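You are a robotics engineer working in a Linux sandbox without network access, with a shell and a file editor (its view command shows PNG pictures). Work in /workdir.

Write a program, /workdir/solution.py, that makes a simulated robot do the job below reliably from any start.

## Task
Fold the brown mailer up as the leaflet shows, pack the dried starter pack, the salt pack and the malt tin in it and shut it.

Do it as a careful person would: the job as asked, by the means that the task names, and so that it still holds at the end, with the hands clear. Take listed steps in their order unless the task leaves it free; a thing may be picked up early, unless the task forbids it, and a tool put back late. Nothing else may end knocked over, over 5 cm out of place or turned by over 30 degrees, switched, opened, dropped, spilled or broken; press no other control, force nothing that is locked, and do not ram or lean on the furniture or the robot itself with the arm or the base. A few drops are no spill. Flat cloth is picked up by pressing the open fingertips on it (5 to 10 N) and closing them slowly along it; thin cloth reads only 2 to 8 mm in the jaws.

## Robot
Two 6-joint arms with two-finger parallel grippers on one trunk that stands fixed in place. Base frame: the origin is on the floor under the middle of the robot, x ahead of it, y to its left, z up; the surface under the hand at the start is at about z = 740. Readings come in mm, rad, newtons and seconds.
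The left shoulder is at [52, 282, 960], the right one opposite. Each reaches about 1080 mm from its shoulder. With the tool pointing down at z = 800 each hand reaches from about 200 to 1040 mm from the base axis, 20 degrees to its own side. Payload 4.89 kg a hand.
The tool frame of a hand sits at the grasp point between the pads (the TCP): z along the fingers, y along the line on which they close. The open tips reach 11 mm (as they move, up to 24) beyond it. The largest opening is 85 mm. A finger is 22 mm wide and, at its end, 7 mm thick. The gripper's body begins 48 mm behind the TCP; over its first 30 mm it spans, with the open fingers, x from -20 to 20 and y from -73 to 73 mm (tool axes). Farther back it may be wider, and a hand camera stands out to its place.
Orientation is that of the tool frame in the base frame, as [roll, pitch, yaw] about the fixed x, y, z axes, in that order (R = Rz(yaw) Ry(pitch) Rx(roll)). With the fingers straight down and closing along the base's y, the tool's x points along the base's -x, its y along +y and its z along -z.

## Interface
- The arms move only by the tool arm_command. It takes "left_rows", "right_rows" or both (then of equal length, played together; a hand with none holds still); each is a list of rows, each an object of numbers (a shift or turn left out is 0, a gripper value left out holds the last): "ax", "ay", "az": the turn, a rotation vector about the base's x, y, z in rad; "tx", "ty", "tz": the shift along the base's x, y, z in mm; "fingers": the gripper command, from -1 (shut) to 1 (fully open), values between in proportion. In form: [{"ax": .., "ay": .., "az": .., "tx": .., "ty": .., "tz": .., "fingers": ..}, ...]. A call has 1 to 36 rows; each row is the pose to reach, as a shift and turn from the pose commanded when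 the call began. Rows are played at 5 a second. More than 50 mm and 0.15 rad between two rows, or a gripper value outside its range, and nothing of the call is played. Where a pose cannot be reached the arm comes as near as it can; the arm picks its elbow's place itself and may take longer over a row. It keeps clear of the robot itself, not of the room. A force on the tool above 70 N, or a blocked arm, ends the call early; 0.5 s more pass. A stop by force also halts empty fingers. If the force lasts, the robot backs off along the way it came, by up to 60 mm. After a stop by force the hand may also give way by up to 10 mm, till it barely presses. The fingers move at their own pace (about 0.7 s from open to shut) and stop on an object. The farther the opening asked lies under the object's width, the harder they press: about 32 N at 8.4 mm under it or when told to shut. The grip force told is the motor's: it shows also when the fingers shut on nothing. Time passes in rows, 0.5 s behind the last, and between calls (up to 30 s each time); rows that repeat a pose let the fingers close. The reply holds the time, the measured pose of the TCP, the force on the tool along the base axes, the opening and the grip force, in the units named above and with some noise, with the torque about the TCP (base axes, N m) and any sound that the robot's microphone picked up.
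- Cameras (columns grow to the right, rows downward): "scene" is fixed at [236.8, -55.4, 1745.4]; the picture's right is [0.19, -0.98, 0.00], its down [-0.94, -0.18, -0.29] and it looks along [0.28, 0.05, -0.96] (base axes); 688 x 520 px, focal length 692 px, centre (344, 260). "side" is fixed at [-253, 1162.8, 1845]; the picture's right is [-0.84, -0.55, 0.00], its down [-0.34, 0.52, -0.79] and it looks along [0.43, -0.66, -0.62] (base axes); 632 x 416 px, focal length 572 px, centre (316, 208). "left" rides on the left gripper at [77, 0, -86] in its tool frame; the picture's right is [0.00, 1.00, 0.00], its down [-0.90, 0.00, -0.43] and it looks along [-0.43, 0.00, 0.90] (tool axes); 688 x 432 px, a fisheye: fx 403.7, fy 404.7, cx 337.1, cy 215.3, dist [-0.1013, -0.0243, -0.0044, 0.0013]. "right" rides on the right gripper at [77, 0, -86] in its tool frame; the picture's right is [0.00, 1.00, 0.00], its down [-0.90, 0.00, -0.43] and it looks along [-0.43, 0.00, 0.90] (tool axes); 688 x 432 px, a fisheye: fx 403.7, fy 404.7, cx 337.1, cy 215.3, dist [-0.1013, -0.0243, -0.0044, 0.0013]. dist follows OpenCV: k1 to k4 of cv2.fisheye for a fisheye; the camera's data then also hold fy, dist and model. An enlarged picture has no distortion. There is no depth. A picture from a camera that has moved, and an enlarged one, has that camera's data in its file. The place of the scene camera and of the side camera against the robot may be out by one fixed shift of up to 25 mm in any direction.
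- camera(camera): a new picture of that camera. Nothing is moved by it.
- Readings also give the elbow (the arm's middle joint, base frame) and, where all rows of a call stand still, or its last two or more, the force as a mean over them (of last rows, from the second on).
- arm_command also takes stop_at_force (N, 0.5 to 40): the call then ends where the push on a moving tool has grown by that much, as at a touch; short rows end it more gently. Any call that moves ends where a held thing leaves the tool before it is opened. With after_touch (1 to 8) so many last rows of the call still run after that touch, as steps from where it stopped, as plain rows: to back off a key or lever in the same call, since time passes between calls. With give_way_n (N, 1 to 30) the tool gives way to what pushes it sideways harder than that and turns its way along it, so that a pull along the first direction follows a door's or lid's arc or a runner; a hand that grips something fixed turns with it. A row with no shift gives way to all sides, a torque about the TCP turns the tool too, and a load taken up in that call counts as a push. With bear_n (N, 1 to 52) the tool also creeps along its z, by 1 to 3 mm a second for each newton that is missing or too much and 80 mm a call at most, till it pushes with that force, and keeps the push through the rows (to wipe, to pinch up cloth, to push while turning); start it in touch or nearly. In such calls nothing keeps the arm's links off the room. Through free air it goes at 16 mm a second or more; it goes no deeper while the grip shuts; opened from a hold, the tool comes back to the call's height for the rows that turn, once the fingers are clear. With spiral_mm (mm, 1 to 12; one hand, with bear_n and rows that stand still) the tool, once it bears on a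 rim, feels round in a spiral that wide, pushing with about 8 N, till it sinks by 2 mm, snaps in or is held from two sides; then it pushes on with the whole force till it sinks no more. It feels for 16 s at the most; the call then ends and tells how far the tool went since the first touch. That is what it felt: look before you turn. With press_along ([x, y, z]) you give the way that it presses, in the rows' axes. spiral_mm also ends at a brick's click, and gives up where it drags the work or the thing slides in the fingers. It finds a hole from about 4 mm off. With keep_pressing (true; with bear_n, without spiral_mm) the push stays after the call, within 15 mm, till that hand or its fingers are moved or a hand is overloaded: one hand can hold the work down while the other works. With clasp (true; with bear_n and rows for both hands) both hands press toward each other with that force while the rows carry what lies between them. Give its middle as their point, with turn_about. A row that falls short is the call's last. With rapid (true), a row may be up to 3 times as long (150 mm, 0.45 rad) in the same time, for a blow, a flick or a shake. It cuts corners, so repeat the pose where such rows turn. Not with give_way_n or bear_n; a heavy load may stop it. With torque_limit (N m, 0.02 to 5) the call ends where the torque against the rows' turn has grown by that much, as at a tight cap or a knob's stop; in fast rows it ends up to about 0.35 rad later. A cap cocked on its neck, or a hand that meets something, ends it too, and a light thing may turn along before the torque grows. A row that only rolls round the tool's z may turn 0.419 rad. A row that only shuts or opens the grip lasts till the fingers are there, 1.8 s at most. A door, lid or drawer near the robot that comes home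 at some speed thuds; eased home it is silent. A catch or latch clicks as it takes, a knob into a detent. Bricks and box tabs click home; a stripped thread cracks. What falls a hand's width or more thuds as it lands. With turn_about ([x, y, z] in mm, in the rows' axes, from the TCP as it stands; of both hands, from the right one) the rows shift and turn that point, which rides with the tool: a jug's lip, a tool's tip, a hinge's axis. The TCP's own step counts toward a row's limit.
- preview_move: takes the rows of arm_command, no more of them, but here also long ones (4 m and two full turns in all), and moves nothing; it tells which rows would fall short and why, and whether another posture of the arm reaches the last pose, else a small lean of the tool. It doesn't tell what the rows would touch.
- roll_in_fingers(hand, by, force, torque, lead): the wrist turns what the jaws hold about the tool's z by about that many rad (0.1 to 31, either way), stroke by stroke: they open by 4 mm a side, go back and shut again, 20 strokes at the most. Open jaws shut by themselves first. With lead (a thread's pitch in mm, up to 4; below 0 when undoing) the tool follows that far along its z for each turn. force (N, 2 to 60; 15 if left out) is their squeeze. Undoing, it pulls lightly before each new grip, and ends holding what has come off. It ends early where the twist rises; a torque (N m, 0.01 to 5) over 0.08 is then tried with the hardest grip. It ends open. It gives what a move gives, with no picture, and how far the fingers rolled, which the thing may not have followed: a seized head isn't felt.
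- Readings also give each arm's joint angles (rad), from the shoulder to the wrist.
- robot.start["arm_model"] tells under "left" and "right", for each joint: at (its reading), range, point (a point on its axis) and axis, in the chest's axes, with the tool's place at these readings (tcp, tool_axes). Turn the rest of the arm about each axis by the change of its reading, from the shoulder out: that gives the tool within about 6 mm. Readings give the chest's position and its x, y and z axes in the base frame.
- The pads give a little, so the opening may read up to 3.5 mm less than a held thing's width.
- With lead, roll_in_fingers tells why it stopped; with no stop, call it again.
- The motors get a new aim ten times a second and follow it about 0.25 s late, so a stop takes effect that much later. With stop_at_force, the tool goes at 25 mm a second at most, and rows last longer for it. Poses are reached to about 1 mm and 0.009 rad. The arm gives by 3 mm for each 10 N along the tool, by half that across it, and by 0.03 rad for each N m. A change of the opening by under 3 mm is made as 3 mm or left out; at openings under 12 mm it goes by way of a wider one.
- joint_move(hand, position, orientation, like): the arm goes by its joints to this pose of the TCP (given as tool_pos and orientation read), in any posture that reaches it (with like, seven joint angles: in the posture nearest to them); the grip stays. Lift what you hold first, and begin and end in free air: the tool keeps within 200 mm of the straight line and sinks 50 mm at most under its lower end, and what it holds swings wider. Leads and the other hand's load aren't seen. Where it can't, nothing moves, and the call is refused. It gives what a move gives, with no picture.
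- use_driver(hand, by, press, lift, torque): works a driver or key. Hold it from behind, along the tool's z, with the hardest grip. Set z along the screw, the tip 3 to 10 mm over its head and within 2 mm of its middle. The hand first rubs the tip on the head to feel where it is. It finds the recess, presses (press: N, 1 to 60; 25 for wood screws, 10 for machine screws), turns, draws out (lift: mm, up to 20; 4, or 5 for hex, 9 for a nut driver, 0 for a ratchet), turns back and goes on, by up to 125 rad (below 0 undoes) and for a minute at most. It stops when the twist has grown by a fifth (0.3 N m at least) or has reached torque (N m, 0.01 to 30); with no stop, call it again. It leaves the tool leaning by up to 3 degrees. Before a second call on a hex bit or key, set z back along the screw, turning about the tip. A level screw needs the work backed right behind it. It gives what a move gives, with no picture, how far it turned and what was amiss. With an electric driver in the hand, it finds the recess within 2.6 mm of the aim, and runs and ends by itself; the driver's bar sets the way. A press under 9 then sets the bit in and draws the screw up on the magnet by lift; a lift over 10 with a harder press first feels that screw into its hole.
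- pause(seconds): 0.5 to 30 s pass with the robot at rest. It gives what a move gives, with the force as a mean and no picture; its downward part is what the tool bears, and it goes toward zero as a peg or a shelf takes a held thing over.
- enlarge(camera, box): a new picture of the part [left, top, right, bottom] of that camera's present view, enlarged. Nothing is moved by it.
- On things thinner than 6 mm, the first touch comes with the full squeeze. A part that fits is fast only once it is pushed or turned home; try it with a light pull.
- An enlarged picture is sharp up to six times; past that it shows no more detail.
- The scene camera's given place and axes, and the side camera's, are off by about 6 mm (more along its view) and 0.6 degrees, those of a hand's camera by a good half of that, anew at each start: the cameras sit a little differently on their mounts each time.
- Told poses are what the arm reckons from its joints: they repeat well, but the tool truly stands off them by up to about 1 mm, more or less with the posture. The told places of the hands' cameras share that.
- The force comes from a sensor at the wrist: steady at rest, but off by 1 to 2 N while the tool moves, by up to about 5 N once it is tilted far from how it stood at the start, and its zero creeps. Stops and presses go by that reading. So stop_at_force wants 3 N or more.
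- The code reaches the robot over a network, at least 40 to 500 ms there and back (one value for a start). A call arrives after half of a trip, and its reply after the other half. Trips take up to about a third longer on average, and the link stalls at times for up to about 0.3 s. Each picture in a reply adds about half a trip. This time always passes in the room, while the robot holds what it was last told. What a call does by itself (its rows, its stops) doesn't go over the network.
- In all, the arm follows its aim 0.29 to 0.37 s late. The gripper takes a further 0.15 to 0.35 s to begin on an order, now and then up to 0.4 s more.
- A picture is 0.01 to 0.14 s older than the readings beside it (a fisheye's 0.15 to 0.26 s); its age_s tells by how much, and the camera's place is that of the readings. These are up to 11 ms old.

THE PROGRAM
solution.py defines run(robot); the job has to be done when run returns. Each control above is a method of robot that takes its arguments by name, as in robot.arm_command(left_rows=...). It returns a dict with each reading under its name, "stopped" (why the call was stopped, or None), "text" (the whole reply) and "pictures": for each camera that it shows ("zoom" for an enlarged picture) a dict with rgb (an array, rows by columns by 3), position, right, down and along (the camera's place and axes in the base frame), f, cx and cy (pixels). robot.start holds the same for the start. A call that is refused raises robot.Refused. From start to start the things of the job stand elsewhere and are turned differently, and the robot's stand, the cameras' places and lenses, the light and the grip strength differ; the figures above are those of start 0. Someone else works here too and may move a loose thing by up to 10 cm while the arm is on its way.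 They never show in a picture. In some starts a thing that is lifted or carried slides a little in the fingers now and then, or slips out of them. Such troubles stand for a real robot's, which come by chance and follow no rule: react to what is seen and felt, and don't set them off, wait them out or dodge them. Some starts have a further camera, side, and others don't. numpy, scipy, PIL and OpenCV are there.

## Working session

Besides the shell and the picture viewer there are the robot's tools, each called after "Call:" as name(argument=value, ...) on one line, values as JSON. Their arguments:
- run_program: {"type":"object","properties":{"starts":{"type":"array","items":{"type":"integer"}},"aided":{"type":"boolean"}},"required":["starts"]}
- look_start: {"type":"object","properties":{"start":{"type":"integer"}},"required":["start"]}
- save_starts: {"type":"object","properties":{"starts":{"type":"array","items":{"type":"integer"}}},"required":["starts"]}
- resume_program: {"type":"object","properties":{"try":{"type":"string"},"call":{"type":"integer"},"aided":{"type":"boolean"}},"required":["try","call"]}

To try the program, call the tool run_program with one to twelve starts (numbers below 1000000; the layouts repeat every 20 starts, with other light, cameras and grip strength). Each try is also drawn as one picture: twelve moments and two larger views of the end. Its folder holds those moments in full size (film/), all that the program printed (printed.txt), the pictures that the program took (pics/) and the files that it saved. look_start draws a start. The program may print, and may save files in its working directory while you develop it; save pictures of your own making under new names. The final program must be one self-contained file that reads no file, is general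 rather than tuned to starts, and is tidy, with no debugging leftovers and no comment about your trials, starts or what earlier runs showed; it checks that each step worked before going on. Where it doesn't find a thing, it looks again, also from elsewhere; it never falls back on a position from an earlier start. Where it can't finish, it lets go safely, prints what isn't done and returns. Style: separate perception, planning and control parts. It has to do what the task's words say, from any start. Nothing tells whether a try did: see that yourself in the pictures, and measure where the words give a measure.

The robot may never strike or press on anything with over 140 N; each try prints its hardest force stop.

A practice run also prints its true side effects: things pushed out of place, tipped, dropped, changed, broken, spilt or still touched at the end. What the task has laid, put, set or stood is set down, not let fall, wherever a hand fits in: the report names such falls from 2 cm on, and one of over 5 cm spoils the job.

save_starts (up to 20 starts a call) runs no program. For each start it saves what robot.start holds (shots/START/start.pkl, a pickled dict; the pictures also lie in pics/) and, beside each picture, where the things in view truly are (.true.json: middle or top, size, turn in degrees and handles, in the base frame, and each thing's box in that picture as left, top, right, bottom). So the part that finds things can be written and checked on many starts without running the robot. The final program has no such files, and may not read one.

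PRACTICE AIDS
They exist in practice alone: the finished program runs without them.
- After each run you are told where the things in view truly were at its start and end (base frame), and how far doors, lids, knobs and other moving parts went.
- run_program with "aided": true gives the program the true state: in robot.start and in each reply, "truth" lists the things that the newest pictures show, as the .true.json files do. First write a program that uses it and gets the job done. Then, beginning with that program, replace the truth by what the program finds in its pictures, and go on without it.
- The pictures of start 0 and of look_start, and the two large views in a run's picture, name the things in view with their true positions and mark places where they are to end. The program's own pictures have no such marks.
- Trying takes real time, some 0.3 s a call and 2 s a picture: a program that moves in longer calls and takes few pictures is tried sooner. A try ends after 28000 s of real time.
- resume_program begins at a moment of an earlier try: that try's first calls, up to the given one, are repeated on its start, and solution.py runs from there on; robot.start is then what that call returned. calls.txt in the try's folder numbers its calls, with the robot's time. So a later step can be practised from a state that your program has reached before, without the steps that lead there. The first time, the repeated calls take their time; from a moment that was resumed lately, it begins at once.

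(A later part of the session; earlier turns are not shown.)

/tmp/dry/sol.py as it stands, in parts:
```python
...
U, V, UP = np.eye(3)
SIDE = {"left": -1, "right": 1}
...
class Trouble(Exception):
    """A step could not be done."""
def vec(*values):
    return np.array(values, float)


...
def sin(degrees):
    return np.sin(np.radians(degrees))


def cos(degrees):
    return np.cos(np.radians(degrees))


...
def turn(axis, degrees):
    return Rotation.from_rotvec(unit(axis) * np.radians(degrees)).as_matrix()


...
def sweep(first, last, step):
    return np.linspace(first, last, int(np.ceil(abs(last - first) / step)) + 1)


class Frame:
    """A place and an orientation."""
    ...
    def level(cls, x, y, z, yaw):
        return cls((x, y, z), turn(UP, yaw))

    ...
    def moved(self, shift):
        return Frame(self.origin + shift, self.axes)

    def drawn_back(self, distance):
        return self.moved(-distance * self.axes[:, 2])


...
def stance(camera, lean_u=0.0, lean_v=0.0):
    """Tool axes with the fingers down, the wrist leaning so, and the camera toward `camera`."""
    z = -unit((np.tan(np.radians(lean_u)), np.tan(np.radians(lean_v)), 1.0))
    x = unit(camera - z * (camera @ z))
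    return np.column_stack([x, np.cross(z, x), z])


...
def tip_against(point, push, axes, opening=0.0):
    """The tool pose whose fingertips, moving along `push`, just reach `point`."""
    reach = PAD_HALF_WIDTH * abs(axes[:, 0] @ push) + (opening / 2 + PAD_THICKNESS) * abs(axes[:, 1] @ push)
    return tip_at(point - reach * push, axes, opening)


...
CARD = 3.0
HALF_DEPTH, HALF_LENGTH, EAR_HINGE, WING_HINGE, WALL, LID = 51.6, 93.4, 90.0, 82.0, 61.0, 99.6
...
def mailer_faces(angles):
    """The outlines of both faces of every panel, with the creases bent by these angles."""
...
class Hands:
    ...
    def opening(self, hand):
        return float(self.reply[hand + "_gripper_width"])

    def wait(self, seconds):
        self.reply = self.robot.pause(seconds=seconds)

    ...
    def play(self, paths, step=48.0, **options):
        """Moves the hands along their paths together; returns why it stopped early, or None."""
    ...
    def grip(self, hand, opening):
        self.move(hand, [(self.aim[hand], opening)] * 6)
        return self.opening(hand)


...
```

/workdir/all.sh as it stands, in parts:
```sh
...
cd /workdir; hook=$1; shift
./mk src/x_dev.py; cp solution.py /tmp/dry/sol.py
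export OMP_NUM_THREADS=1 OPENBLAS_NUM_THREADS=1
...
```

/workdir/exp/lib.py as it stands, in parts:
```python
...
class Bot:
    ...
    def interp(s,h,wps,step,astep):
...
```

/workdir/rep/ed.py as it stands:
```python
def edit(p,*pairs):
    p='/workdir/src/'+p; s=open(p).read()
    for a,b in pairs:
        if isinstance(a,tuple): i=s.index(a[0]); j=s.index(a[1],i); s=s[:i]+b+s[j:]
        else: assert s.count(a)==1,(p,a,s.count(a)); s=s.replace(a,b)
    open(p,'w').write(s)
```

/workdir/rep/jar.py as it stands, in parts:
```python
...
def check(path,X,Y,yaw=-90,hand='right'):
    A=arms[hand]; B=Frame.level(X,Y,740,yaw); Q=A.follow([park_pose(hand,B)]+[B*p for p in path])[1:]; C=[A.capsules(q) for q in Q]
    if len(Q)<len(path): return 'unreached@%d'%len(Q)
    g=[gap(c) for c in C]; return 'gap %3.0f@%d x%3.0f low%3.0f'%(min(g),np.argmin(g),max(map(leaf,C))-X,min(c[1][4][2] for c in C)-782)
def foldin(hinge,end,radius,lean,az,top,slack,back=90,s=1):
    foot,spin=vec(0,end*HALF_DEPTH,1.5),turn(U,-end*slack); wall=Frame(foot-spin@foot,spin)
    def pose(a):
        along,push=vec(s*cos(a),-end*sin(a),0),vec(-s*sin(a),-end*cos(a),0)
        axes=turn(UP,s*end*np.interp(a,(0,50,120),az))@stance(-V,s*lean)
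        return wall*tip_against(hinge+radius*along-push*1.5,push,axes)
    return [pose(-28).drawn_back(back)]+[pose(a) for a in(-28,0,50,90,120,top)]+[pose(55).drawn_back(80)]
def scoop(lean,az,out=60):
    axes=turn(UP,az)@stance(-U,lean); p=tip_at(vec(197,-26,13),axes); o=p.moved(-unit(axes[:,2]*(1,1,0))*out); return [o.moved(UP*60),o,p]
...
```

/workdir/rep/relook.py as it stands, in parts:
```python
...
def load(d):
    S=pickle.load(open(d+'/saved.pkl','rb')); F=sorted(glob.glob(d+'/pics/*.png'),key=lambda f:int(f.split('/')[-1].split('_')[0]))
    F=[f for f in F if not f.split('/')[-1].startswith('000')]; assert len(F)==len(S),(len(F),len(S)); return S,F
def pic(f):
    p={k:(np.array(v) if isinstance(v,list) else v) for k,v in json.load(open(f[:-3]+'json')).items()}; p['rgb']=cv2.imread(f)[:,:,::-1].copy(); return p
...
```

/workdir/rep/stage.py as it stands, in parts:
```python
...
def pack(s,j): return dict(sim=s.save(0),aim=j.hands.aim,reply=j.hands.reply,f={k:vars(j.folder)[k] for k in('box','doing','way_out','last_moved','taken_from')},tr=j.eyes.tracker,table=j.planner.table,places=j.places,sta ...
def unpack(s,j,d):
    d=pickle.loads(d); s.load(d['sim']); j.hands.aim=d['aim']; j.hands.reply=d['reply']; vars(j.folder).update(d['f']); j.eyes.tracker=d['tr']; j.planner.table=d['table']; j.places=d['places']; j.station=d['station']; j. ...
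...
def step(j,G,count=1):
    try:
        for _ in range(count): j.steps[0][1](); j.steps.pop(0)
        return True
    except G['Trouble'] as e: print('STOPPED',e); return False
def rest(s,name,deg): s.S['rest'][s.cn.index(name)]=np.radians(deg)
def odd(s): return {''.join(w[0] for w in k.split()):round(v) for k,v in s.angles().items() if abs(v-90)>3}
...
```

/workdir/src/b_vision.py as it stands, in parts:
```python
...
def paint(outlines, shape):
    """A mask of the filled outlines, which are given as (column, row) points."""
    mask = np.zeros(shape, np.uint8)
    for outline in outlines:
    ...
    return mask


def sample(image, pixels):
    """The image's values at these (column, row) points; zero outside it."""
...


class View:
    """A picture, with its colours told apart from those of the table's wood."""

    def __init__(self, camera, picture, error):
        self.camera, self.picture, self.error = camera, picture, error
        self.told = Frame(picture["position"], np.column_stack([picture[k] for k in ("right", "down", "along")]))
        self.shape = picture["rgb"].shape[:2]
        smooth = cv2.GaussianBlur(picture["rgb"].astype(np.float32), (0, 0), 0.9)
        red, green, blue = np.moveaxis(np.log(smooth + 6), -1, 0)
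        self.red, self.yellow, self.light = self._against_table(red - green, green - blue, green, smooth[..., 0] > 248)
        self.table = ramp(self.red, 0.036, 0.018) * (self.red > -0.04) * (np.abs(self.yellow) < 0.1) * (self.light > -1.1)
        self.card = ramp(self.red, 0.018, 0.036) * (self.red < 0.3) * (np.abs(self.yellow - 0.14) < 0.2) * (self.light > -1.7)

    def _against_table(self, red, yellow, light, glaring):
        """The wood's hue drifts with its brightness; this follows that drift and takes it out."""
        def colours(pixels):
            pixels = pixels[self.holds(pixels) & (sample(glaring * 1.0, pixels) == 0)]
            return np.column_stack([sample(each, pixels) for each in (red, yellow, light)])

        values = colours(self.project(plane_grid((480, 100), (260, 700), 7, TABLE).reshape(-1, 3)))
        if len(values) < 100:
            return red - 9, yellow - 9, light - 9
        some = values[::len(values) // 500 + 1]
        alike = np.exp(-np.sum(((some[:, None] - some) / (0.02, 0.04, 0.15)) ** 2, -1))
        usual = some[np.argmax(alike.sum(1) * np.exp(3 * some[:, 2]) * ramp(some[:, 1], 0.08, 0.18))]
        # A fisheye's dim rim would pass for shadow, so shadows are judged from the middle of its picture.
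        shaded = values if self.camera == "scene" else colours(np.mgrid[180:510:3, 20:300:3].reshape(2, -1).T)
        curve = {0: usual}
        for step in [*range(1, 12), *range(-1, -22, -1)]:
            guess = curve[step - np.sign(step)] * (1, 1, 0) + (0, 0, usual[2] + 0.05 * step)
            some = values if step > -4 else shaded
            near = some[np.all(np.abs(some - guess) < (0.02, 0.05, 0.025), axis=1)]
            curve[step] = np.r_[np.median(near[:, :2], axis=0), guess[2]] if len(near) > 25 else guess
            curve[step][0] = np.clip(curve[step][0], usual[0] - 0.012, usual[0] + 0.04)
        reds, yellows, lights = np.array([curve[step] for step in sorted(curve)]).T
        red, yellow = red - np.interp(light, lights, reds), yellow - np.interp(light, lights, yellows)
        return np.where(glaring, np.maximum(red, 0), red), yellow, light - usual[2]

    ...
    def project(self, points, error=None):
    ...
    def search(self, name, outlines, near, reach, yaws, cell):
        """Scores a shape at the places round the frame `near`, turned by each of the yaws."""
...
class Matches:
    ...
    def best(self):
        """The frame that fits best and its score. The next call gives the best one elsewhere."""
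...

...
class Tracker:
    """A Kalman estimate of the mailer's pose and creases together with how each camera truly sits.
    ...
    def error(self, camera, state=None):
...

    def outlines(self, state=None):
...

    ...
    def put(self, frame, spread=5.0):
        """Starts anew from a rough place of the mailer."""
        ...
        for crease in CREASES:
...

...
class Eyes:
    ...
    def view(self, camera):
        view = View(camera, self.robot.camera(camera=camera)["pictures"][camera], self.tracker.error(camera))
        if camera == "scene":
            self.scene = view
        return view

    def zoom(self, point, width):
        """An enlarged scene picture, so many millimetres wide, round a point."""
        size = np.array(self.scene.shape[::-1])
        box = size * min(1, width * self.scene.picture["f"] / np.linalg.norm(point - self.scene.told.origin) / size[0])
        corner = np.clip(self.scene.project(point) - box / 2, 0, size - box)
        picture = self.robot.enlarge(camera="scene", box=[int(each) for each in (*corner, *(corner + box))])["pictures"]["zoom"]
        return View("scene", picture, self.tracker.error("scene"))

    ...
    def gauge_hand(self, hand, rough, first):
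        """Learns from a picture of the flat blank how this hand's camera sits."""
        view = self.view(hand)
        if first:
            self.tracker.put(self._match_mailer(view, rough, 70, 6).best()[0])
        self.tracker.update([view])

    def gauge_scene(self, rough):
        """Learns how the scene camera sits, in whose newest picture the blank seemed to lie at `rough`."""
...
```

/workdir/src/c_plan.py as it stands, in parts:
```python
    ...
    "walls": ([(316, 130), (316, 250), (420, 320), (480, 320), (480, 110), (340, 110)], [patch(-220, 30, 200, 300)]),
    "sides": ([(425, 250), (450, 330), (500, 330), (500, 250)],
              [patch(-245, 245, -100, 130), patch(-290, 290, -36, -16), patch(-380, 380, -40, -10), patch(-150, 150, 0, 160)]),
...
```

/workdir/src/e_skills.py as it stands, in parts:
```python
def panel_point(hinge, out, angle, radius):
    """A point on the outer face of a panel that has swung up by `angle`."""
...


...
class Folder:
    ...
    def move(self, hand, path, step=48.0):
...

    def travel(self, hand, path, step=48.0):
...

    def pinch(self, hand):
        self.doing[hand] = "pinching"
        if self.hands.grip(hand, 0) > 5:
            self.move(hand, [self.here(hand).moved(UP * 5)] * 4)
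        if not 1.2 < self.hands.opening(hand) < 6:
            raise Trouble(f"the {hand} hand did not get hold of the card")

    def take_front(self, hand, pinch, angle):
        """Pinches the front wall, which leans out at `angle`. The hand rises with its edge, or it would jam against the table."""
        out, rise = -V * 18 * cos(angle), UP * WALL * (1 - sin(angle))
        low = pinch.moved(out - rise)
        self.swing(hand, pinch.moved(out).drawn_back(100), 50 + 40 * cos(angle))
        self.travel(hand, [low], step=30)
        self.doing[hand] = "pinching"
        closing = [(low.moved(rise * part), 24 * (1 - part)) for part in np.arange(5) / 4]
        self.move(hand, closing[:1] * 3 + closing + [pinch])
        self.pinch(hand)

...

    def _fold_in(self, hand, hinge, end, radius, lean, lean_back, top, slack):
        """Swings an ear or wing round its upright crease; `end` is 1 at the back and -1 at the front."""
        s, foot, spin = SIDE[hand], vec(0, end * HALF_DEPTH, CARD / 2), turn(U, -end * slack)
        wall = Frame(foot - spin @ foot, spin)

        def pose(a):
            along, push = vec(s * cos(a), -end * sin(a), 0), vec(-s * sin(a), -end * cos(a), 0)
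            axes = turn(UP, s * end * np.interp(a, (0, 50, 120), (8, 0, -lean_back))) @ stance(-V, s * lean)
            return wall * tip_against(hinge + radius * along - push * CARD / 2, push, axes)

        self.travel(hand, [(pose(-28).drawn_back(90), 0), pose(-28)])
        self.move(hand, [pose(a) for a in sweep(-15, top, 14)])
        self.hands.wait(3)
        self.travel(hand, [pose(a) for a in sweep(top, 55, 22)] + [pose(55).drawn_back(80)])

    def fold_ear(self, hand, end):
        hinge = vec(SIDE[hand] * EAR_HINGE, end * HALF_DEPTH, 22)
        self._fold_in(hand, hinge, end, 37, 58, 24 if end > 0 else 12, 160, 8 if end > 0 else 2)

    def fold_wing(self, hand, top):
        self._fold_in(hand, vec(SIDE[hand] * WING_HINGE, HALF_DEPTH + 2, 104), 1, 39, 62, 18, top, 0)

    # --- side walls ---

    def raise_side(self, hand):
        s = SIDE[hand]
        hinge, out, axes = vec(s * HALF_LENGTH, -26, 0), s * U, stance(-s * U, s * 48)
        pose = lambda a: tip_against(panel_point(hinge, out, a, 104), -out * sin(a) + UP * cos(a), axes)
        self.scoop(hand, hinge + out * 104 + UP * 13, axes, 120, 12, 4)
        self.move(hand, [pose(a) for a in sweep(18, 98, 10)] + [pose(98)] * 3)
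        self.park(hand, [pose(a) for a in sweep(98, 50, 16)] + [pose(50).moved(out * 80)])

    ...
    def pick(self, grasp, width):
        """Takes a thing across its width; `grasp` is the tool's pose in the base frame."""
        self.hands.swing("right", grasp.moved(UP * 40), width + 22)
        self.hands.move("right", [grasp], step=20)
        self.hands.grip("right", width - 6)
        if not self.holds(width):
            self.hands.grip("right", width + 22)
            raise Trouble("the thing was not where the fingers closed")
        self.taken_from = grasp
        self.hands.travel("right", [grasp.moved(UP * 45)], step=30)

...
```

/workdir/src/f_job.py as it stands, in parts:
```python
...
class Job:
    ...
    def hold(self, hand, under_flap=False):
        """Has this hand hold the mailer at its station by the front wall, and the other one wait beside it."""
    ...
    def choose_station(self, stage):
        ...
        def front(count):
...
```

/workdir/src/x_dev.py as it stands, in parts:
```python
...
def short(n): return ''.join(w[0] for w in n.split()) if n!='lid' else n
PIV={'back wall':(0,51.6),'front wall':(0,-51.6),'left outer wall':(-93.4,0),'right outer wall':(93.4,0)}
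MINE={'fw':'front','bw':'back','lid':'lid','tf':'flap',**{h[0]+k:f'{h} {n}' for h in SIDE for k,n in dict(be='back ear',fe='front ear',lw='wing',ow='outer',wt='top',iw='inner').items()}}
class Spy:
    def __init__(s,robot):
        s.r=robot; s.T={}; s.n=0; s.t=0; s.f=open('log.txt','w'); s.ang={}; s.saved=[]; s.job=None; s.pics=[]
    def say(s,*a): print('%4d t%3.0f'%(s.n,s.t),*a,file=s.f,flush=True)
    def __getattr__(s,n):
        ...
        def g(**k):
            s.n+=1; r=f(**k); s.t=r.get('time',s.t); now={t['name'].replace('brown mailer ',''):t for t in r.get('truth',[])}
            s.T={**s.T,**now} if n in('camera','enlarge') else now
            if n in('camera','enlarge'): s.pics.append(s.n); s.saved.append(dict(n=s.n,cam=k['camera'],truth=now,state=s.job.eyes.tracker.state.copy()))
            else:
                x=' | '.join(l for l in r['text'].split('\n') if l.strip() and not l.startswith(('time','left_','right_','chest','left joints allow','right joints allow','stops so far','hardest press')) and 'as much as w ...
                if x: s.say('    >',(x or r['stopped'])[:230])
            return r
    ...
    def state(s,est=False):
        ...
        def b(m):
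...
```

```bash
cd /workdir; cat > /tmp/j2.py <<'E'
import sys; sys.path.insert(0,'/workdir/rep')
from jar import *
S=[(440,255),(464,286),(480,334)]
for l in (58,54,50):
  p=foldin(vec(90,51.6,22),1,37,l,(8,0,-24),160,8)
  for i in (0,1,2,3,4,5,7): print(l,i,' | '.join(check(p[i:i+1],*x)[:8] for x in S),end='   ')
  print()
for l,az in((44,20),(44,25),(42,20)): print(l,az,' | '.join(check(scoop(l,az,55),*x) for x in S))
E
python3 /tmp/j2.py
```

```text
58 0 gap  36@ | gap  32@ | gap  51@   58 1 gap  10@ | gap  44@ | gap  92@   58 2 gap   0@ | gap  30@ | gap  82@   58 3 gap   2@ | gap  33@ | gap  81@   58 4 gap  39@ | gap  70@ | gap 119@   58 5 gap  78@ | gap 110@ | gap 156@   58 7 gap  13@ | gap   8@ | gap  29@   
54 0 gap  56@ | gap  55@ | gap  76@   54 1 gap  25@ | gap  57@ | gap 106@   54 2 gap  17@ | gap  44@ | gap  93@   54 3 gap  14@ | gap  43@ | gap  90@   54 4 gap  46@ | gap  78@ | gap 127@   54 5 gap  84@ | gap 116@ | gap 164@   54 7 gap  36@ | gap  34@ | gap  54@   
50 0 gap  75@ | gap  79@ | gap 101@   50 1 gap  43@ | gap  72@ | gap 121@   50 2 gap  36@ | gap  61@ | gap 107@   50 3 gap  32@ | gap  58@ | gap 103@   50 4 gap  58@ | gap  89@ | gap 137@   50 5 gap  94@ | gap 125@ | gap 174@   50 7 gap  57@ | gap  60@ | gap  79@   
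44 20 gap  43@2 x 48 low161 | gap  47@1 x 48 low157 | gap  52@1 x 48 low151
44 25 gap  52@2 x 56 low169 | gap  55@1 x 56 low166 | gap  63@1 x 56 low159
42 20 gap  49@2 x 47 low166 | gap  52@1 x 47 low163 | gap  59@1 x 47 low157
```

```bash
cd /workdir; ./lg 030 45 | sed -n '/seat left/,$p' | grep -v ">" | cut -c1-170 | tail -n +2; for s in 42 43 78 37 54; do ./lg 030 $s | sed -n '/back_stop/,$p' | grep -v ">" | cut -c1-150; done
```

```text
 253 t566 look 464 287 -90 L1855 err(1.1 -1.0 -0.3) [riw~91/99] 
 259 t578 thing malt 298 48 -90 err [-2.5 -0.5] 57 
 263 t584   pick  err(1.1 -0.5 -0.2) w46.0 
 265 t584 look 464 287 -90 L1870 err(1.0 -0.6 0.0) [rwt~88/80] [riw~91/99] 
 271 t596   put  err(1.0 -0.7 -0.1)  
 274 t604   shove  err(0.8 -1.2 0.2)  
 277 t608 inside malt True [('malt', array([52.3, 23. , 11. ]), 0), ('drie', array([ 340.7, -132.1,    8. ]), 0), ('salt', array([319.4,  57. ,   8. ]), 0)] 
 280 t612 thing drie 334 -52 -72 err [0.5 0.5] 0 
 284 t619   pick  err(0.9 -1.3 -0.0) w44.4 
 286 t619 look 464 287 -90 L1840 err(1.0 -1.2 0.0) 
 292 t631   put  err(0.9 -1.0 0.1)  
 295 t638   shove  err(1.1 -1.1 -0.0)  
 298 t643 inside drie True [('malt', array([52.3, 23. , 11. ]), 0), ('drie', array([-48.8,  -3.6,  11. ]), 0), ('salt', array([319.4,  57. ,   8. ]), 0)] 
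 301 t647 thing salt 521 -31 -67 err [-2.  0.] 0 
 305 t655 !! pick the thing was not where the fingers closed err(1.0 -1.1 0.1) 
 310 t666 look 464 287 -90 L955 err(0.8 -1.4 0.1) 
 311 t666 inside salt False [('malt', array([52., 23., 11.]), 0), ('drie', array([-49.,  -4.,  11.]), 0), ('salt', array([256.,  69.,   8.]), 0)] 
 314 t674 thing salt 532 32 -64 err [-2.   0.5] 0 
 317 t677 thing salt 532 32 -64 err [-2.  -0.5] 0 
 321 t684   pick  err(1.1 -1.2 -0.0) w40.0 
 322 t684 look 464 287 -90 L925 err(1.2 -1.2 -0.0) [rwt~88/80] [riw~91/99] 
 328 t695   put  err(1.2 -1.2 -0.0)  
 331 t700 inside salt True [('malt', array([52.1, 23.1, 11. ]), 0), ('drie', array([-53.9,  -3.9,  11. ]), 0), ('salt', array([ 5.1,  4.1, 11. ]), 0)] 
 335 t706 station lid 456 222 -90 
 340 t717 look 463 287 -90 L2785 err(1.0 -1.4 -0.0) [rwt~88/80] [riw~91/99] 
 346 t730   hold_front right err(1.9 0.6 -0.8) R[-1.6 -1.5  4.3] w2.8  
 348 t730 look 462 288 -89 L1470 err(0.9 -0.9 -0.2) [rwt~88/80] [riw~91/99] 
 350 t737   carry right err(1.1 -1.7 0.2) R[-2.9 -1.   3.2] w2.8  
 353 t740 look 457 222 -90 L1525 err(1.0 -1.1 -0.2) [rwt~88/80] [riw~91/99] 
 359 t763   fold_flap  err(1.0 -1.1 -0.2) bw=91 R[-0.9 -1.7  5.9] w2.8  
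 361 t763 look 457 222 -91 L1560 err(0.9 -1.3 -0.3) [rwt~88/80] [riw~91/99] 
 365 t777   fold_wing left err(0.2 -1.2 -0.5) llw=91 R[ 0.  -1.4  5. ] w2.8  
 368 t780 look 457 222 -90 L1325 err(0.4 -1.3 -0.2) [rwt~88/80] [riw~91/99] 
 374 t786 look 457 222 -90 L2460 err(0.5 -1.1 -0.2) [rwt~88/80] [riw~91/99] 
 378 t797   hold_under_flap left err(1.0 -0.1 -0.2) L[-0.7 -0.8  6. ] w2.8  
 380 t797 look 455 222 -90 L1335 err(0.9 -1.3 -0.2) [riw~91/99] 
 384 t811   fold_wing right err(0.3 -1.3 -0.0) L[-1.1 -0.9  6.3] w2.8  
 387 t814 look 456 221 -90 L1175 err(0.9 -1.1 -0.3) [riw~91/99] 
 389 t826   carry left err(0.1 -0.8 0.0) L[-1.5  0.   2.5] w2.8  
 392 t831 look 454 222 -0 L865 err(-1.6 -0.5 -0.1) [riw~91/99] 
 398 t848 look 454 221 -0 L975 err(-1.6 -2.0 -0.2) 
 402 t860   back_stop  err(-1.5 0.8 -0.3) rlw=91 L[-0.4  0.8  2.3] w0.0  
 403 t860 look 455 219 0 L985 err(-1.4 -1.3 -0.0) [riw~91/99] 
 409 t878   tuck_in  err(-1.7 1.1 -0.7) tf=105 lid=58 L[-0.3  0.4  1.9] w0.0  
 413 t897   press_lid  err(-1.6 1.2 -0.7) lid=91 L[0.  0.3 2.5] w0.0  
 418 t903 look 455 216 1 L2550 err(-1.3 -1.8 -0.0) tf=89 
 420 t914 end err(-1.1 -2.0 -0.2) 
 377 t781   back_stop  err(-2.3 0.6 -0.2) rlw=90 L[-1.8  0.8 -0.6] w0.0  
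 378 t781 look 414 221 -0 L870 err(-2.2 -0.8 -0.2) 
 384 t798   tuck_in  err(-2.0 -1.8 -0.8) tf=105 bw=91 lid=66 L[-1.8 -0.  -0.8] w0.0  
 388 t817   press_lid  err(-2.0 -1.2 -0.9) lid=91 L[-1.7  0.2 -0.9] w0.0  
 393 t824 look 414 222 0 L2315 err(-2.0 -0.6 -0.4) tf=89 
 395 t833 end err(-2.2 -0.4 -0.6) 
 370 t756   back_stop  err(-1.9 1.6 -0.2) rlw=90 L[-1.2 -2.   0.6] w0.0  
 371 t756 look 414 218 0 L1370 err(-1.3 -0.7 0.1) 
 377 t774   tuck_in  err(-2.2 -0.4 -0.2) tf=105 lid=60 L[-1.1 -2.7  0.6] w0.0  
 381 t793   press_lid  err(-2.2 -0.4 -0.2) lid=91 L[-0.7 -2.5  0.6] w0.0  
 386 t799 look 415 217 0 L2780 err(-1.6 -1.6 0.3) tf=89 
 388 t809 end err(-1.3 -1.8 0.5) 
 358 t782   back_stop  err(-1.3 0.6 -0.1) rlw=90 L[-3.3 -0.5  4.6] w0.0  
 359 t782 look 454 221 0 L920 err(-1.1 -0.4 0.0) 
 365 t801   tuck_in  err(-1.6 2.2 -0.5) tf=105 bw=91 lid=59 L[-2.9 -1.9  4.7] w0.0  
 369 t820   press_lid  err(-1.5 2.3 -0.4) lid=91 L[-2.9 -1.7  4.9] w0.0  
 374 t826 look 454 219 1 L2360 err(-1.0 -0.4 -0.1) tf=88 
 376 t836 end err(-0.8 -0.2 -0.3) 
 388 t943   back_stop  err(-1.1 0.1 -0.2) rlw=91 L[-0.7  2.4  0.9] w0.0  
 389 t943 look 416 219 -0 L835 err(-1.0 -0.8 -0.3) [lwt~89/84] 
 395 t963   tuck_in  err(-1.0 -1.8 -0.5) tf=105 lid=65 L[-0.5  1.8 -0.3] w0.0  
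 399 t983   press_lid  err(-1.2 -1.5 -0.5) lid=91 L[-1.1  1.8 -0.4] w0.0  
 404 t990 look 416 220 -0 L2275 err(-0.8 -1.2 -0.0) tf=88 [lid~97/91] 
 406 t1002 end err(-0.8 -1.4 -0.0) 
 378 t823   back_stop  err(-0.5 0.3 0.1) rlw=91 L[2.4 2.7 1.3] w0.0  
 379 t823 look 440 222 -0 L845 err(-0.3 0.1 0.1) [riw~91/97] [rwt~88/82] 
 385 t841   tuck_in  err(-2.4 2.6 -0.1) tf=105 lid=60 L[2.2 1.8 0.9] w0.0  
 389 t860   press_lid  err(-2.2 2.6 0.1) lid=91 L[2.3 1.3 1. ] w0.0  
 394 t866 look 441 220 -0 L2440 err(-0.7 -0.0 0.1) tf=88 [tf~82/88] [rwt~88/82] 
 396 t877 end err(-0.9 -0.2 -0.1) 
```

```bash
cd /workdir; PYTHONPATH=rep python3 - <<'E'
from ed import edit
edit('b_vision.py',
('''    def __init__(self, camera, picture, error):
        self.camera, self.picture, self.error = camera, picture, error
''','''    def __init__(self, camera, picture, tracker):
        self.camera, self.picture, self.error = camera, picture, tracker.error(camera)
'''),
('''        self.red, self.yellow, self.light = self._against_table(red - green, green - blue, green, smooth[..., 0] > 248)
''','''        mailer = paint([self.project(each) for each in tracker.outlines()], self.shape) > 0
        self.red, self.yellow, self.light = self._against_table(red - green, green - blue, green, smooth[..., 0] > 248, mailer)
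'''),
('''def _against_table(self, red, yellow, light, glaring):''','''def _against_table(self, red, yellow, light, glaring, mailer):'''),
('''(sample(glaring * 1.0, pixels) == 0)]''','''(sample((glaring | mailer) * 1.0, pixels) == 0)]'''),
('''["pictures"][camera], self.tracker.error(camera))''','''["pictures"][camera], self.tracker)'''),
('''return View("scene", picture, self.tracker.error("scene"))''','''return View("scene", picture, self.tracker)'''),
('''        view = self.view(hand)
        if first:
''','''        if first:
            self.tracker.put(rough)
        view = self.view(hand)
        if first:
'''))
edit('e_skills.py',
(('''    def pinch(self, hand):''','''    def take_front'''),'''    def pinch(self, hand):
        """Shuts the fingers on a panel. Where they stall on it askew, they shut again while the hand rises."""
        self.doing[hand] = "pinching"
        here = self.here(hand)
        self.hands.grip(hand, 0)
        for _ in range(2):
            if self.hands.opening(hand) > 4:
                self.move(hand, [(here, 13)] * 3 + [(here.moved(UP * z), 0) for z in (-2, 0, 2, 4, 4, 4)])
        if not 1.2 < self.hands.opening(hand) < 4.6:
            raise Trouble(f"the {hand} hand did not get hold of the card")

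'''),
('''self._fold_in(hand, hinge, end, 37, 58, 24 if end > 0 else 12, 160, 8 if end > 0 else 2)''',
 '''lean, lean_back, slack = (51, 24, 8) if end > 0 else (46, 12, 2)
        self._fold_in(hand, hinge, end, 37, lean, lean_back, 160, slack)'''),
('''104), 1, 39, 62, 18, top, 0)''','''104), 1, 39, 55, 18, top, 0)'''),
(('''        hinge, out, axes = vec(s * HALF_LENGTH, -26, 0)''','''        self.move(hand, [pose(a) for a in sweep(18, 98, 10)]'''),
'''        hinge, out = vec(s * HALF_LENGTH, -26, 0), s * U
        axes = lambda a: turn(UP, np.interp(a, (20, 70), (22 if hand == "right" else 0, 0))) @ stance(-out, s * 44)
        pose = lambda a: tip_against(panel_point(hinge, out, a, 104), -out * sin(a) + UP * cos(a), axes(a))
        self.scoop(hand, hinge + out * 104 + UP * 13, axes(0), 120, 12, 4)
'''),
('''        self.hands.move("right", [grasp], step=20)
        self.hands.grip("right", width - 6)
''','''        if self.hands.play({"right": [grasp]}, stop_at_force=12):
            raise Trouble("something was in the fingers' way")
        self.hands.grip("right", width - 6)
'''))
edit('c_plan.py',('''[(425, 250), (450, 330), (500, 330), (500, 250)]''','''[(433, 275), (450, 330), (500, 330), (500, 275)]'''))
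edit('x_dev.py',('''                if x: s.say(''','''                print(s.n,'t%.0f'%s.t,n,*[(h[0],np.round(r[h+'_tool_pos']).tolist(),np.round(r[h+'_force']).tolist(),r[h+'_gripper_width']) for h in SIDE],*['%s=%.0f'%(short(k),v['now']) for k,v in now.items() if 'now' in v and short(k) in MINE],file=s.g,flush=True)
                if x: s.say('''),("s.f=open('log.txt','w');","s.f=open('log.txt','w'); s.g=open('all.txt','w');"))
E
grep -n "View(" rep/*.py | cut -c1-170; cat rep/relook.py | head -20
```

```text
rep/evalcol.py:11:        v=View(s['cam'],pic(F[i]),T.error(s['cam'])); rgb=cv2.GaussianBlur(v.picture['rgb'].astype(np.float32),(0,0),.9); lg=np.log(rgb+6); Y=lg[...,1]-
rep/relook.py:13:    return T,[View(S[k]['cam'],pic(F[k]),T.error(S[k]['cam'])) for k in range(j,i+1)],S[i]['truth']
"""relook.py rundir n [creases]: repeats the look whose last picture is call n, from the saved state; draws evidence."""
from vis import *
import os
def load(d):
    S=pickle.load(open(d+'/saved.pkl','rb')); F=sorted(glob.glob(d+'/pics/*.png'),key=lambda f:int(f.split('/')[-1].split('_')[0]))
    F=[f for f in F if not f.split('/')[-1].startswith('000')]; assert len(F)==len(S),(len(F),len(S)); return S,F
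def pic(f):
    p={k:(np.array(v) if isinstance(v,list) else v) for k,v in json.load(open(f[:-3]+'json')).items()}; p['rgb']=cv2.imread(f)[:,:,::-1].copy(); return p
def views(d,n):
    S,F=load(d); i=[k for k,s in enumerate(S) if s['n']==n][0]; j=i
    while S[j]['cam']!='scene': j-=1
    T=Tracker(); T.state[:]=S[j]['state']; T.covariance[22:,22:]*=0.1
    return T,[View(S[k]['cam'],pic(F[k]),T.error(S[k]['cam'])) for k in range(j,i+1)],S[i]['truth']
if __name__=='__main__':
    T,V_,tr=views(sys.argv[1],int(sys.argv[2])); cre=sys.argv[3:]; before={c:T.angle(c) for c in cre}; T.put(T.frame)
    for c in cre:
        T.expect(c,before[c],5.); idx=6+CREASES.index(c)
        for v in V_:
            o=[]
            for a in range(0,101,7): s=T.state.copy(); s[idx]=a; o.append(T.agreement([v],s))
```

```bash
cd /workdir; sed -i "s/T.error(s\['cam'\]))/T)/" rep/evalcol.py; sed -i "s/T.error(S\[k\]\['cam'\]))/T)/" rep/relook.py; cat > /tmp/g46.py <<'E'
from relook import *
for d in sorted(glob.glob('runs/030_start*')+glob.glob('runs/027_start*')):
    S,F=load(d); o=[]; m=[s['truth']['brown mailer'] for s in S[:8] if 'brown mailer' in s['truth']][0]
    for s,f in list(zip(S,F))[:6]:
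        if s['n']>19: break
        T=Tracker(); T.put(Frame.level(m['centre'][0]+15,m['centre'][1]-15,740,m['yaw']+1)); v=View(s['cam'],pic(f),T)
        o.append('%s %.2f'%(s['cam'][0],v.search('mailer',mailer_faces(T.state[6:22])[::2][::-1],T.frame,70,np.arange(-6,7,3.),4).best()[1]))
    print(d[5:],*o)
E
./r /tmp/g46.py; ./r rep/evalcol.py runs/030_start{42,59,43,78,37,54,45} runs/027_start{36,58,23}
```

```text
027_start22 s 0.91 l 0.88 l 0.82 r 0.87 r 0.87 s 0.91
027_start23 s 0.93 l 0.78 l 0.81 r 0.89 r 0.81 s 0.93
027_start36 s 0.92 l 0.91 l 0.81 r 0.92 r 0.93 s 0.92
027_start39 s 0.87 l 0.87 l 0.85 r 0.87 r 0.83 s 0.87
027_start58 s 0.92 l 0.92 l 0.86 r 0.93 r 0.86 s 0.91
030_start37 s 0.93 l 0.90 l 0.83 r 0.81 r 0.93 s 0.93
030_start42 s 0.88 l 0.86 l 0.80 r 0.83 r 0.88 s 0.88
030_start43 s 0.90 l 0.84 l 0.82 r 0.84 r 0.78 s 0.90
030_start45 s 0.91 l 0.81 l 0.82 r 0.87 r 0.84 s 0.91
030_start46 s 0.93 l 0.92 s 0.93 l 0.90 l 0.77 s 0.93
030_start54 s 0.93 l 0.80 l 0.76 r 0.87 r 0.86 s 0.93
030_start59 s 0.90 l 0.89 l 0.85 r 0.87 r 0.83 s 0.91
030_start78 s 0.94 l 0.91 l 0.87 r 0.92 r 0.89 s 0.94
030_start42 l 1/11 max 4/22@173,342 | r 1/7 max 1/9@315,140 | s 1/5 max 6/16@192,373
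030_start59 l 3/8 max 3/8@179,179 | r 1/5 max 2/9@246,174 | s 0/2 max 0/2@143,138
030_start43 l 2/5 max 8/14@183,43 | r 1/10 max 2/27@281,355 | s 0/7 max 0/20@41,335
030_start78 l 1/4 max 2/10@44,180 | r 3/9 max 8/30@228,343 | s 1/8 max 4/27@157,322
030_start37 l 3/5 max 6/9@324,177 | r 2/8 max 7/26@172,373 | s 2/7 max 9/28@114,352
030_start54 l 2/8 max 5/26@202,202 | r 0/16 max 1/25@120,363 | s 1/6 max 2/11@63,348
030_start45 l 2/6 max 9/20@211,368 | r 1/6 max 5/13@317,301 | s 0/6 max 0/21@311,398
027_start36 l 3/6 max 8/11@179,179 | r 1/14 max 1/39@99,360 | s 0/8 max 0/24@242,320
027_start58 l 2/7 max 4/12@66,265 | r 3/4 max 9/9@203,203 | s 2/0 max 4/1@196,196
027_start23 l 1/10 max 3/21@291,324 | r 1/11 max 2/17@224,137 | s 0/7 max 1/17@42,354
```

```bash
cd /workdir; ./mk src/x_dev.py; export OMP_NUM_THREADS=1 OPENBLAS_NUM_THREADS=1; cat > /tmp/s1.py <<'E'
from stage import *
s,j,spy,G=load(5,2); step(j,G,2); pickle.dump(pack(s,j),open('/tmp/stage/5_4.pkl','wb')); print(odd(s))
s,j,spy,G=load(5,6); step(j,G,1); print(odd(s))
E
cat > /tmp/s2.py <<'E'
from stage import *
for fw in (83,79,75):
    s,j,spy,G=load(17,4); rest(s,'front wall',fw); s.S['peak'][s.cn.index('front wall')]=np.radians((fw-8)/.567+9); s.S['creep'][s.cn.index('front wall')]=0; print('== front',fw); step(j,G); print(odd(s))
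E
./r /tmp/s1.py > /tmp/o1.txt 2>&1 & ./r /tmp/s2.py > /tmp/o2.txt 2>&1; wait; grep -v " look " /tmp/o1.txt | sed -E 's/err\([^)]*\)//' | cut -c1-200; grep -vE " look |hold_back" /tmp/o2.txt | sed -E 's/err\([^)]*\)//'| cut -c1-200
```

```text
   1 t  0 station sides 464 302 -90 
   9 t220   hold_front right  fw=88 R[ 0.  -0.1  4.7] w2.6  
  13 t225   carry right  R[ 1.2 -1.1  2.7] w2.6  
  20 t240   fold_ear left  lbe=80 llw=42 R[0.2 0.  0.4] w2.6  HITS {'left cpl left lid wing'} 
  24 t251   fold_ear left  lfe=88 R[-0.1 -0.   0. ] w2.6  HITS {'left box left lid wing'} 
  38 t268   hold_front left  fw=88 L[-0.  -0.1  4.9] w2.6  
  44 t279   fold_ear right  rbe=82 rlw=30 L[-0.4  0.1  0.9] w2.6  HITS {'right cpl right lid wing'} 
  48 t290   fold_ear right  rfe=88 L[ 0.1 -0.2  0.2] w2.6  
  55 t300   scoop right  row=20 rwt=6 riw=5 L[-5.  -0.6  4.8] w2.6  HITS {'right spr right inner wall'} 
  58 t310   raise_side right  row=46 rwt=1 riw=0 L[ 0.  -0.1  0. ] w2.6  
  71 t324   hold_front right  fw=88 R[ 0.  -0.2  4.7] w2.6  
  77 t333   scoop left  low=16 lwt=5 liw=5 R[3.  0.  4.2] w2.6  HITS {'left spr left inner wall'} 
  80 t343   raise_side left  llw=57 low=46 lwt=0 liw=0 R[ 0.  -0.1  1. ] w2.6  
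{'bw': 76, 'l': 6, 'tf': 0, 'lbe': 80, 'llw': 57, 'low': 46, 'lwt': 0, 'liw': 0, 'rbe': 82, 'rlw': 30, 'row': 46, 'rwt': 1, 'riw': 0}
   6 t507 station lid 456 222 -90 
  16 t524   hold_front right  R[-0.  -0.4  4.7] w2.6  
  20 t529   carry right  R[-2.  -0.5  3.2] w2.6  
  29 t552   fold_flap   tf=53 R[-0.   0.   0.3] w2.6  HITS {'left spr left lid wing'} 
  35 t564   fold_wing left  llw=93 R[ 0.4  0.3 -0.3] w2.6  HITS {'right palm tuck flap'} 
  48 t579   hold_under_flap left  L[-0.1 -0.2  4.8] w2.6  
  54 t591   fold_wing right  rlw=94 L[-0.5  0.4  1. ] w2.6  HITS {'left palm tuck flap'} 
{'bw': 86, 'l': 6, 'tf': 53, 'rlw': 94, 'rwt': 86, 'riw': 93}
== front 83
  18 t367   roll right  rbe=89 row=88 rwt=83 riw=72 L[0.1 0.4 2.7] w2.8 R[-1.9 -0.   1.6] w52.2  
  19 t370     > heard: click 
  22 t379   seat right  fw=86 riw=95 L[-0.7  0.3  0.9] w2.8 R[ 0.7 -0.2 -0. ] w9.1  maxF 31 
  30 t395   roll left  lbe=89 low=89 lwt=91 liw=62 L[ 1.4 -0.   2.3] w52.2 R[-1.  0. -1.] w9.1  
  31 t398     > heard: click 
  34 t406   seat left  liw=91 L[-0.9  0.3 -0. ] w9.1 R[ 0.9 -0.3 -0.5] w9.1  maxF 33 
{'fw': 87, 'bw': 87, 'l': 6, 'tf': 0, 'llw': 0, 'rlw': 0}
== front 79
  18 t367   roll right  rbe=89 row=88 rwt=68 riw=86 L[0.1 0.8 2.3] w2.8 R[-1.9 -0.1  1.6] w52.2  
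  19 t370     > heard: click 
  22 t379   seat right  fw=85 rwt=78 riw=102 L[-0.5  0.3  0.9] w2.8 R[ 0.6 -0.5 -0. ] w9.1  maxF 32 
  30 t395   roll left  lbe=89 low=89 lwt=90 liw=63 L[ 1.8 -0.2  1.7] w52.2 R[-1.5  0.3 -0.8] w9.1  
  31 t398     > heard: click 
  34 t406   seat left  liw=92 L[-1.   0.2  0.1] w9.1 R[ 1.  -0.2 -0.6] w9.0  maxF 34 
{'fw': 86, 'bw': 86, 'l': 6, 'tf': 0, 'llw': 0, 'rlw': 0, 'rwt': 84, 'riw': 95}
== front 75
  18 t367   roll right  rbe=89 row=89 rwt=57 riw=98 L[0.3 0.8 2.3] w2.8 R[-2.2 -0.1  1.9] w52.3  
  27 t396 !! seat the right tab did not click into its slot  fw=84 riw=112 L[0.8 0.2 1. ] w2.8 R[-1.4 -0.2 -0.1] w26.2 maxF 44 
locking the side walls: the right tab did not click into its slot
  51 t441   roll right  fw=72 rbe=100 rfe=96 row=15 rwt=118 riw=33 L[-5.9  1.4  6.5] w2.8 R[ 2.3 -0.2  1.8] w52.3  maxF 66 
  60 t471 !! seat the right tab did not click into its slot  bw=82 rbe=95 row=9 rwt=115 riw=60 L[-0.1  0.1  0.1] w2.8 R[0. 0. 0.] w26.0 maxF 43 
locking the side walls: the right tab did not click into its slot
  85 t517   roll right  row=5 rwt=105 riw=47 L[0.1 0.9 2.5] w2.8 R[-0.3 -0.   0.7] w52.0  
  94 t546 !! seat the right tab did not click into its slot  bw=82 rbe=94 rfe=94 row=9 rwt=115 riw=60 L[-0.1  0.  -0.1] w2.8 R[-0.  0. -0.] w26.0 maxF 44 
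locking the side walls: the right tab did not click into its slot
STOPPED the right tab did not click into its slot
{'fw': 75, 'bw': 76, 'l': 6, 'tf': 0, 'lbe': 82, 'llw': 0, 'low': 46, 'lwt': 0, 'liw': 0, 'rbe': 82, 'rlw': 0, 'row': 17, 'riw': 35}
```

```bash
cd /workdir; PYTHONPATH=rep python3 - <<'E'
from ed import edit
edit('e_skills.py',
(('''    def _fold_in(''','''    # --- side walls'''),'''    def _fold_in(self, hand, hinge, end, radius, leans, lean_back, top, slack):
        """Swings an ear or wing round its upright crease; `end` is 1 at the back and -1 at the front.

        The hand leans no more than it must, since that brings the wrist down toward the things on the table."""
        s, foot, spin = SIDE[hand], vec(0, end * HALF_DEPTH, CARD / 2), turn(U, -end * slack)
        wall = Frame(foot - spin @ foot, spin)

        def pose(a):
            along, push = vec(s * cos(a), -end * sin(a), 0), vec(-s * sin(a), -end * cos(a), 0)
            axes = turn(UP, s * end * np.interp(a, (0, 50, 120), (8, 0, -lean_back))) @ stance(-V, s * np.interp(a, (45, 80), leans))
            return wall * tip_against(hinge + radius * along - push * CARD / 2, push, axes)

        self.travel(hand, [(pose(-28).drawn_back(80).moved(UP * 15), 0), pose(-28).drawn_back(35), pose(-28)])
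        self.move(hand, [pose(a) for a in sweep(-15, top, 14)])
        self.hands.wait(3)
        self.travel(hand, [pose(a) for a in sweep(top, 66, 22)] + [pose(66).drawn_back(75)])

    def fold_ear(self, hand, end):
        hinge = vec(SIDE[hand] * EAR_HINGE, end * HALF_DEPTH, 22)
        leans, lean_back, slack = ((58, 48), 24, 8) if end > 0 else ((46, 46), 12, 2)
        self._fold_in(hand, hinge, end, 37, leans, lean_back, 160, slack)

    def fold_wing(self, hand, top):
        self._fold_in(hand, vec(SIDE[hand] * WING_HINGE, HALF_DEPTH + 2, 104), 1, 39, (55, 55), 18, top, 0)

'''),
('''stance(-out, s * 44)''','''stance(-out, s * 47)'''),('''(22 if hand''','''(28 if hand'''))
E
./mk src/x_dev.py; export OMP_NUM_THREADS=1 OPENBLAS_NUM_THREADS=1; cat > /tmp/s1.py <<'E'
from stage import *
s,j,spy,G=load(5,2); step(j,G,2); pickle.dump(pack(s,j),open('/tmp/stage/5_4.pkl','wb')); print(odd(s))
E
./r /tmp/s1.py 2>&1 | grep -vE " look |hold_front" | sed -E 's/err\([^)]*\)//' | cut -c1-200; grep -l "arm_model" /tmp/*.py exp/*.py src_ctx4/* | head; cat /tmp/x_aid.py | head -30 | cut -c1-250; sed -n 209,216p runs/030_start59/calls.txt
```

```text
   1 t  0 station sides 464 302 -90 
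  13 t225   carry right  R[ 1.2 -1.1  2.7] w2.6  
  20 t240   fold_ear left  lbe=80 llw=49 R[ 0.2 -0.   0.5] w2.6  HITS {'left cpl left lid wing'} 
  24 t251   fold_ear left  lfe=88 R[-0.1 -0.1  0.3] w2.6  HITS {'left box left lid wing'} 
  44 t280   fold_ear right  rbe=81 rlw=46 L[-0.3  0.1  1. ] w2.6  HITS {'right cpl right lid wing'} 
  48 t291   fold_ear right  rfe=88 L[ 0.1 -0.2  0.2] w2.6  HITS {'right box right lid wing'} 
  55 t301   scoop right  row=21 rwt=6 riw=5 L[-3.9 -0.2  3.2] w2.6  HITS {'right cpl right inner wall', 'right spr right inner wall'} 
  58 t311   raise_side right  rlw=58 row=46 rwt=0 riw=0 L[ 0.1 -0.   0. ] w2.6  
  77 t334   scoop left  low=15 lwt=5 liw=5 R[ 3.1 -0.   4.3] w2.6  
  80 t343   raise_side left  llw=58 low=46 lwt=0 liw=0 R[ 0.1 -0.1  1.1] w2.6  
{'bw': 76, 'l': 6, 'tf': 0, 'lbe': 80, 'llw': 58, 'low': 46, 'lwt': 0, 'liw': 0, 'rbe': 81, 'rlw': 58, 'row': 46, 'rwt': 0, 'riw': 0}
/tmp/x_aid.py
exp/e9.py
src_ctx4/c_arms.py
src_ctx4/x_aid.py

import pickle
np.set_printoptions(precision=1, suppress=True, linewidth=200)
SIG=[[200.8, -23.0, 1722.5], [250.2, -35.0, 1740.8], [257.0, -59.6, 1753.7], [321.4, 8.9, 1766.3], [184.8, -73.1, 1723.4], [258.1, 132.9, 1752.9], [110.0, -84.0, 2073.3], [320.3, -72.7, 1764.0], [304.6, -65.2, 1762.5], [293.5, -227.6, 1725.4], [331.0
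def variant(robot): return int(np.argmin(np.linalg.norm(np.array(SIG)-robot.start['pictures']['scene']['position'],axis=1)))
def short(n): return ''.join(w[0] for w in n.split()) if n!='lid' else n
PIV={'back wall':(0,51.6),'front wall':(0,-51.6),'left outer wall':(-93.4,0),'right outer wall':(93.4,0)}
class Aid:
    where=False
    def __init__(s,robot,job):
        s.r,s.j=robot,job; s.log=[]; s.npic=0; s.ang={}
    def truth(s,r=None): return {t['name'].replace('brown mailer ',''):t for t in (r or s.j.hands.reply).get('truth',[])}
    def shot(s,cam,tag='',box=None):
        r=s.r.enlarge(camera=cam,box=box) if box else s.r.camera(camera=cam)
        s.j.hands.reply={**s.j.hands.reply,'truth':r.get('truth',[])}; s.log.append(dict(tag=tag,cam=cam,ang=dict(s.ang),reply={k:v for k,v in s.j.hands.reply.items() if k not in('pictures','arm_model')},pic=list(r['pictures'].values())[0]))
        pickle.dump(s.log[-1],open('shot_%03d.pkl'%len(s.log),'wb')); s.log[-1]=None
        return r
    def zoom(s,cam,tag='',size=420,z=70):
        c=s.cams.get(cam) if hasattr(s,'cams') else None
        if c is None: s.cams=getattr(s,'cams',{}); c=s.cams[cam]=s.r.start['pictures'].get(cam) or s.r.camera(camera=cam)['pictures'][cam]
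        d=s.j.box.world(vec(0,20,z))-c['position']; q=np.array([d@c['right'],d@c['down']])*c['f']/(d@c['along'])+[c['cx'],c['cy']]
        w=.5*c['f']*size/np.linalg.norm(d); H,W=c['rgb'].shape[:2]
        return s.shot(cam,tag,[max(0,int(q[0]-w)),max(0,int(q[1]-w*H/W)),min(W,int(q[0]+w)),min(H,int(q[1]+w*H/W))])
    def fit(s):
        T=s.truth(); A=[];B=[]
        for k,p in PIV.items():
            if k in T: A.append(p); B.append(T[k]['pivot'][:2])
        if 'brown mailer' in T:
            m=T['brown mailer']; A.append((0,0)); B.append(m['centre'][:2])
            for e in(-1,1): A.append((e*60,0)); B.append(np.array(m['centre'][:2])+e*60*vec(cos(m['yaw']),sin(m['yaw'])))
209 441.4 s arm_command
210 443.6 s arm_command
211 443.6 s enlarge
212 443.8 s camera
213 447.5 s arm_command
214 455.4 s arm_command
215 456.5 s arm_command
216 459.7 s arm_command
```

```bash
cd /workdir; export OMP_NUM_THREADS=1 OPENBLAS_NUM_THREADS=1; cat > /tmp/s1.py <<'E'
from stage import *
s,j,spy,G=load(5,2,True); j.choose_station('sides'); j.hold('right'); d=pickle.dumps(pack(s,j)); F=j.folder; vec=G['vec']; print(odd(s))
for leans in ((58,58),(58,48)):
    unpack(s,j,d); s.S['hits']={}; s.trace=(.6,'left',['left back ear','left lid wing']); s.nexttrace=0; print(leans)
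    import io,contextlib; b=io.StringIO()
    with contextlib.redirect_stdout(b): F._fold_in('left',vec(-90,51.6,22),1,37,leans,24,160,8)
    print([l.split('] F')[0].split('[')[1] for l in b.getvalue().splitlines()][:16],s.S['hits'])
E
./r /tmp/s1.py 2>&1 | cut -c1-400; grep -n "arm_model" /tmp/x_aid.py | cut -c1-200
```

```text
{'bw': 75, 'l': 6, 'tf': 0, 'lbe': 0, 'lfe': -3, 'llw': 0, 'low': 0, 'lwt': 0, 'liw': 0, 'rbe': 0, 'rfe': -3, 'rlw': 0, 'row': 0, 'rwt': 0, 'riw': 0}
(58, 58)
['0, 0', '0, 0', '0, 0', '0, 0', '0, 0', '0, 0', '2, 0', '27, 0', '75, 0', '115, 0', '147, 0', '149, 0', '149, 0', '149, 0', '148, 0', '148, 0'] {}
(58, 48)
['0, 0', '0, 0', '0, 0', '0, 0', '0, 0', '0, 0', '2, 0', '27, 0', '73, 2', '111, 66', '141, 84', '144, 86', '144, 86', '144, 86', '144, 86', '144, 86'] {('left cpl', 'left lid wing'): 233.1}
15:        s.j.hands.reply={**s.j.hands.reply,'truth':r.get('truth',[])}; s.log.append(dict(tag=tag,cam=cam,ang=dict(s.ang),reply={k:v for k,v in s.j.hands.reply.items() if k not in('pictures','arm_mo
```

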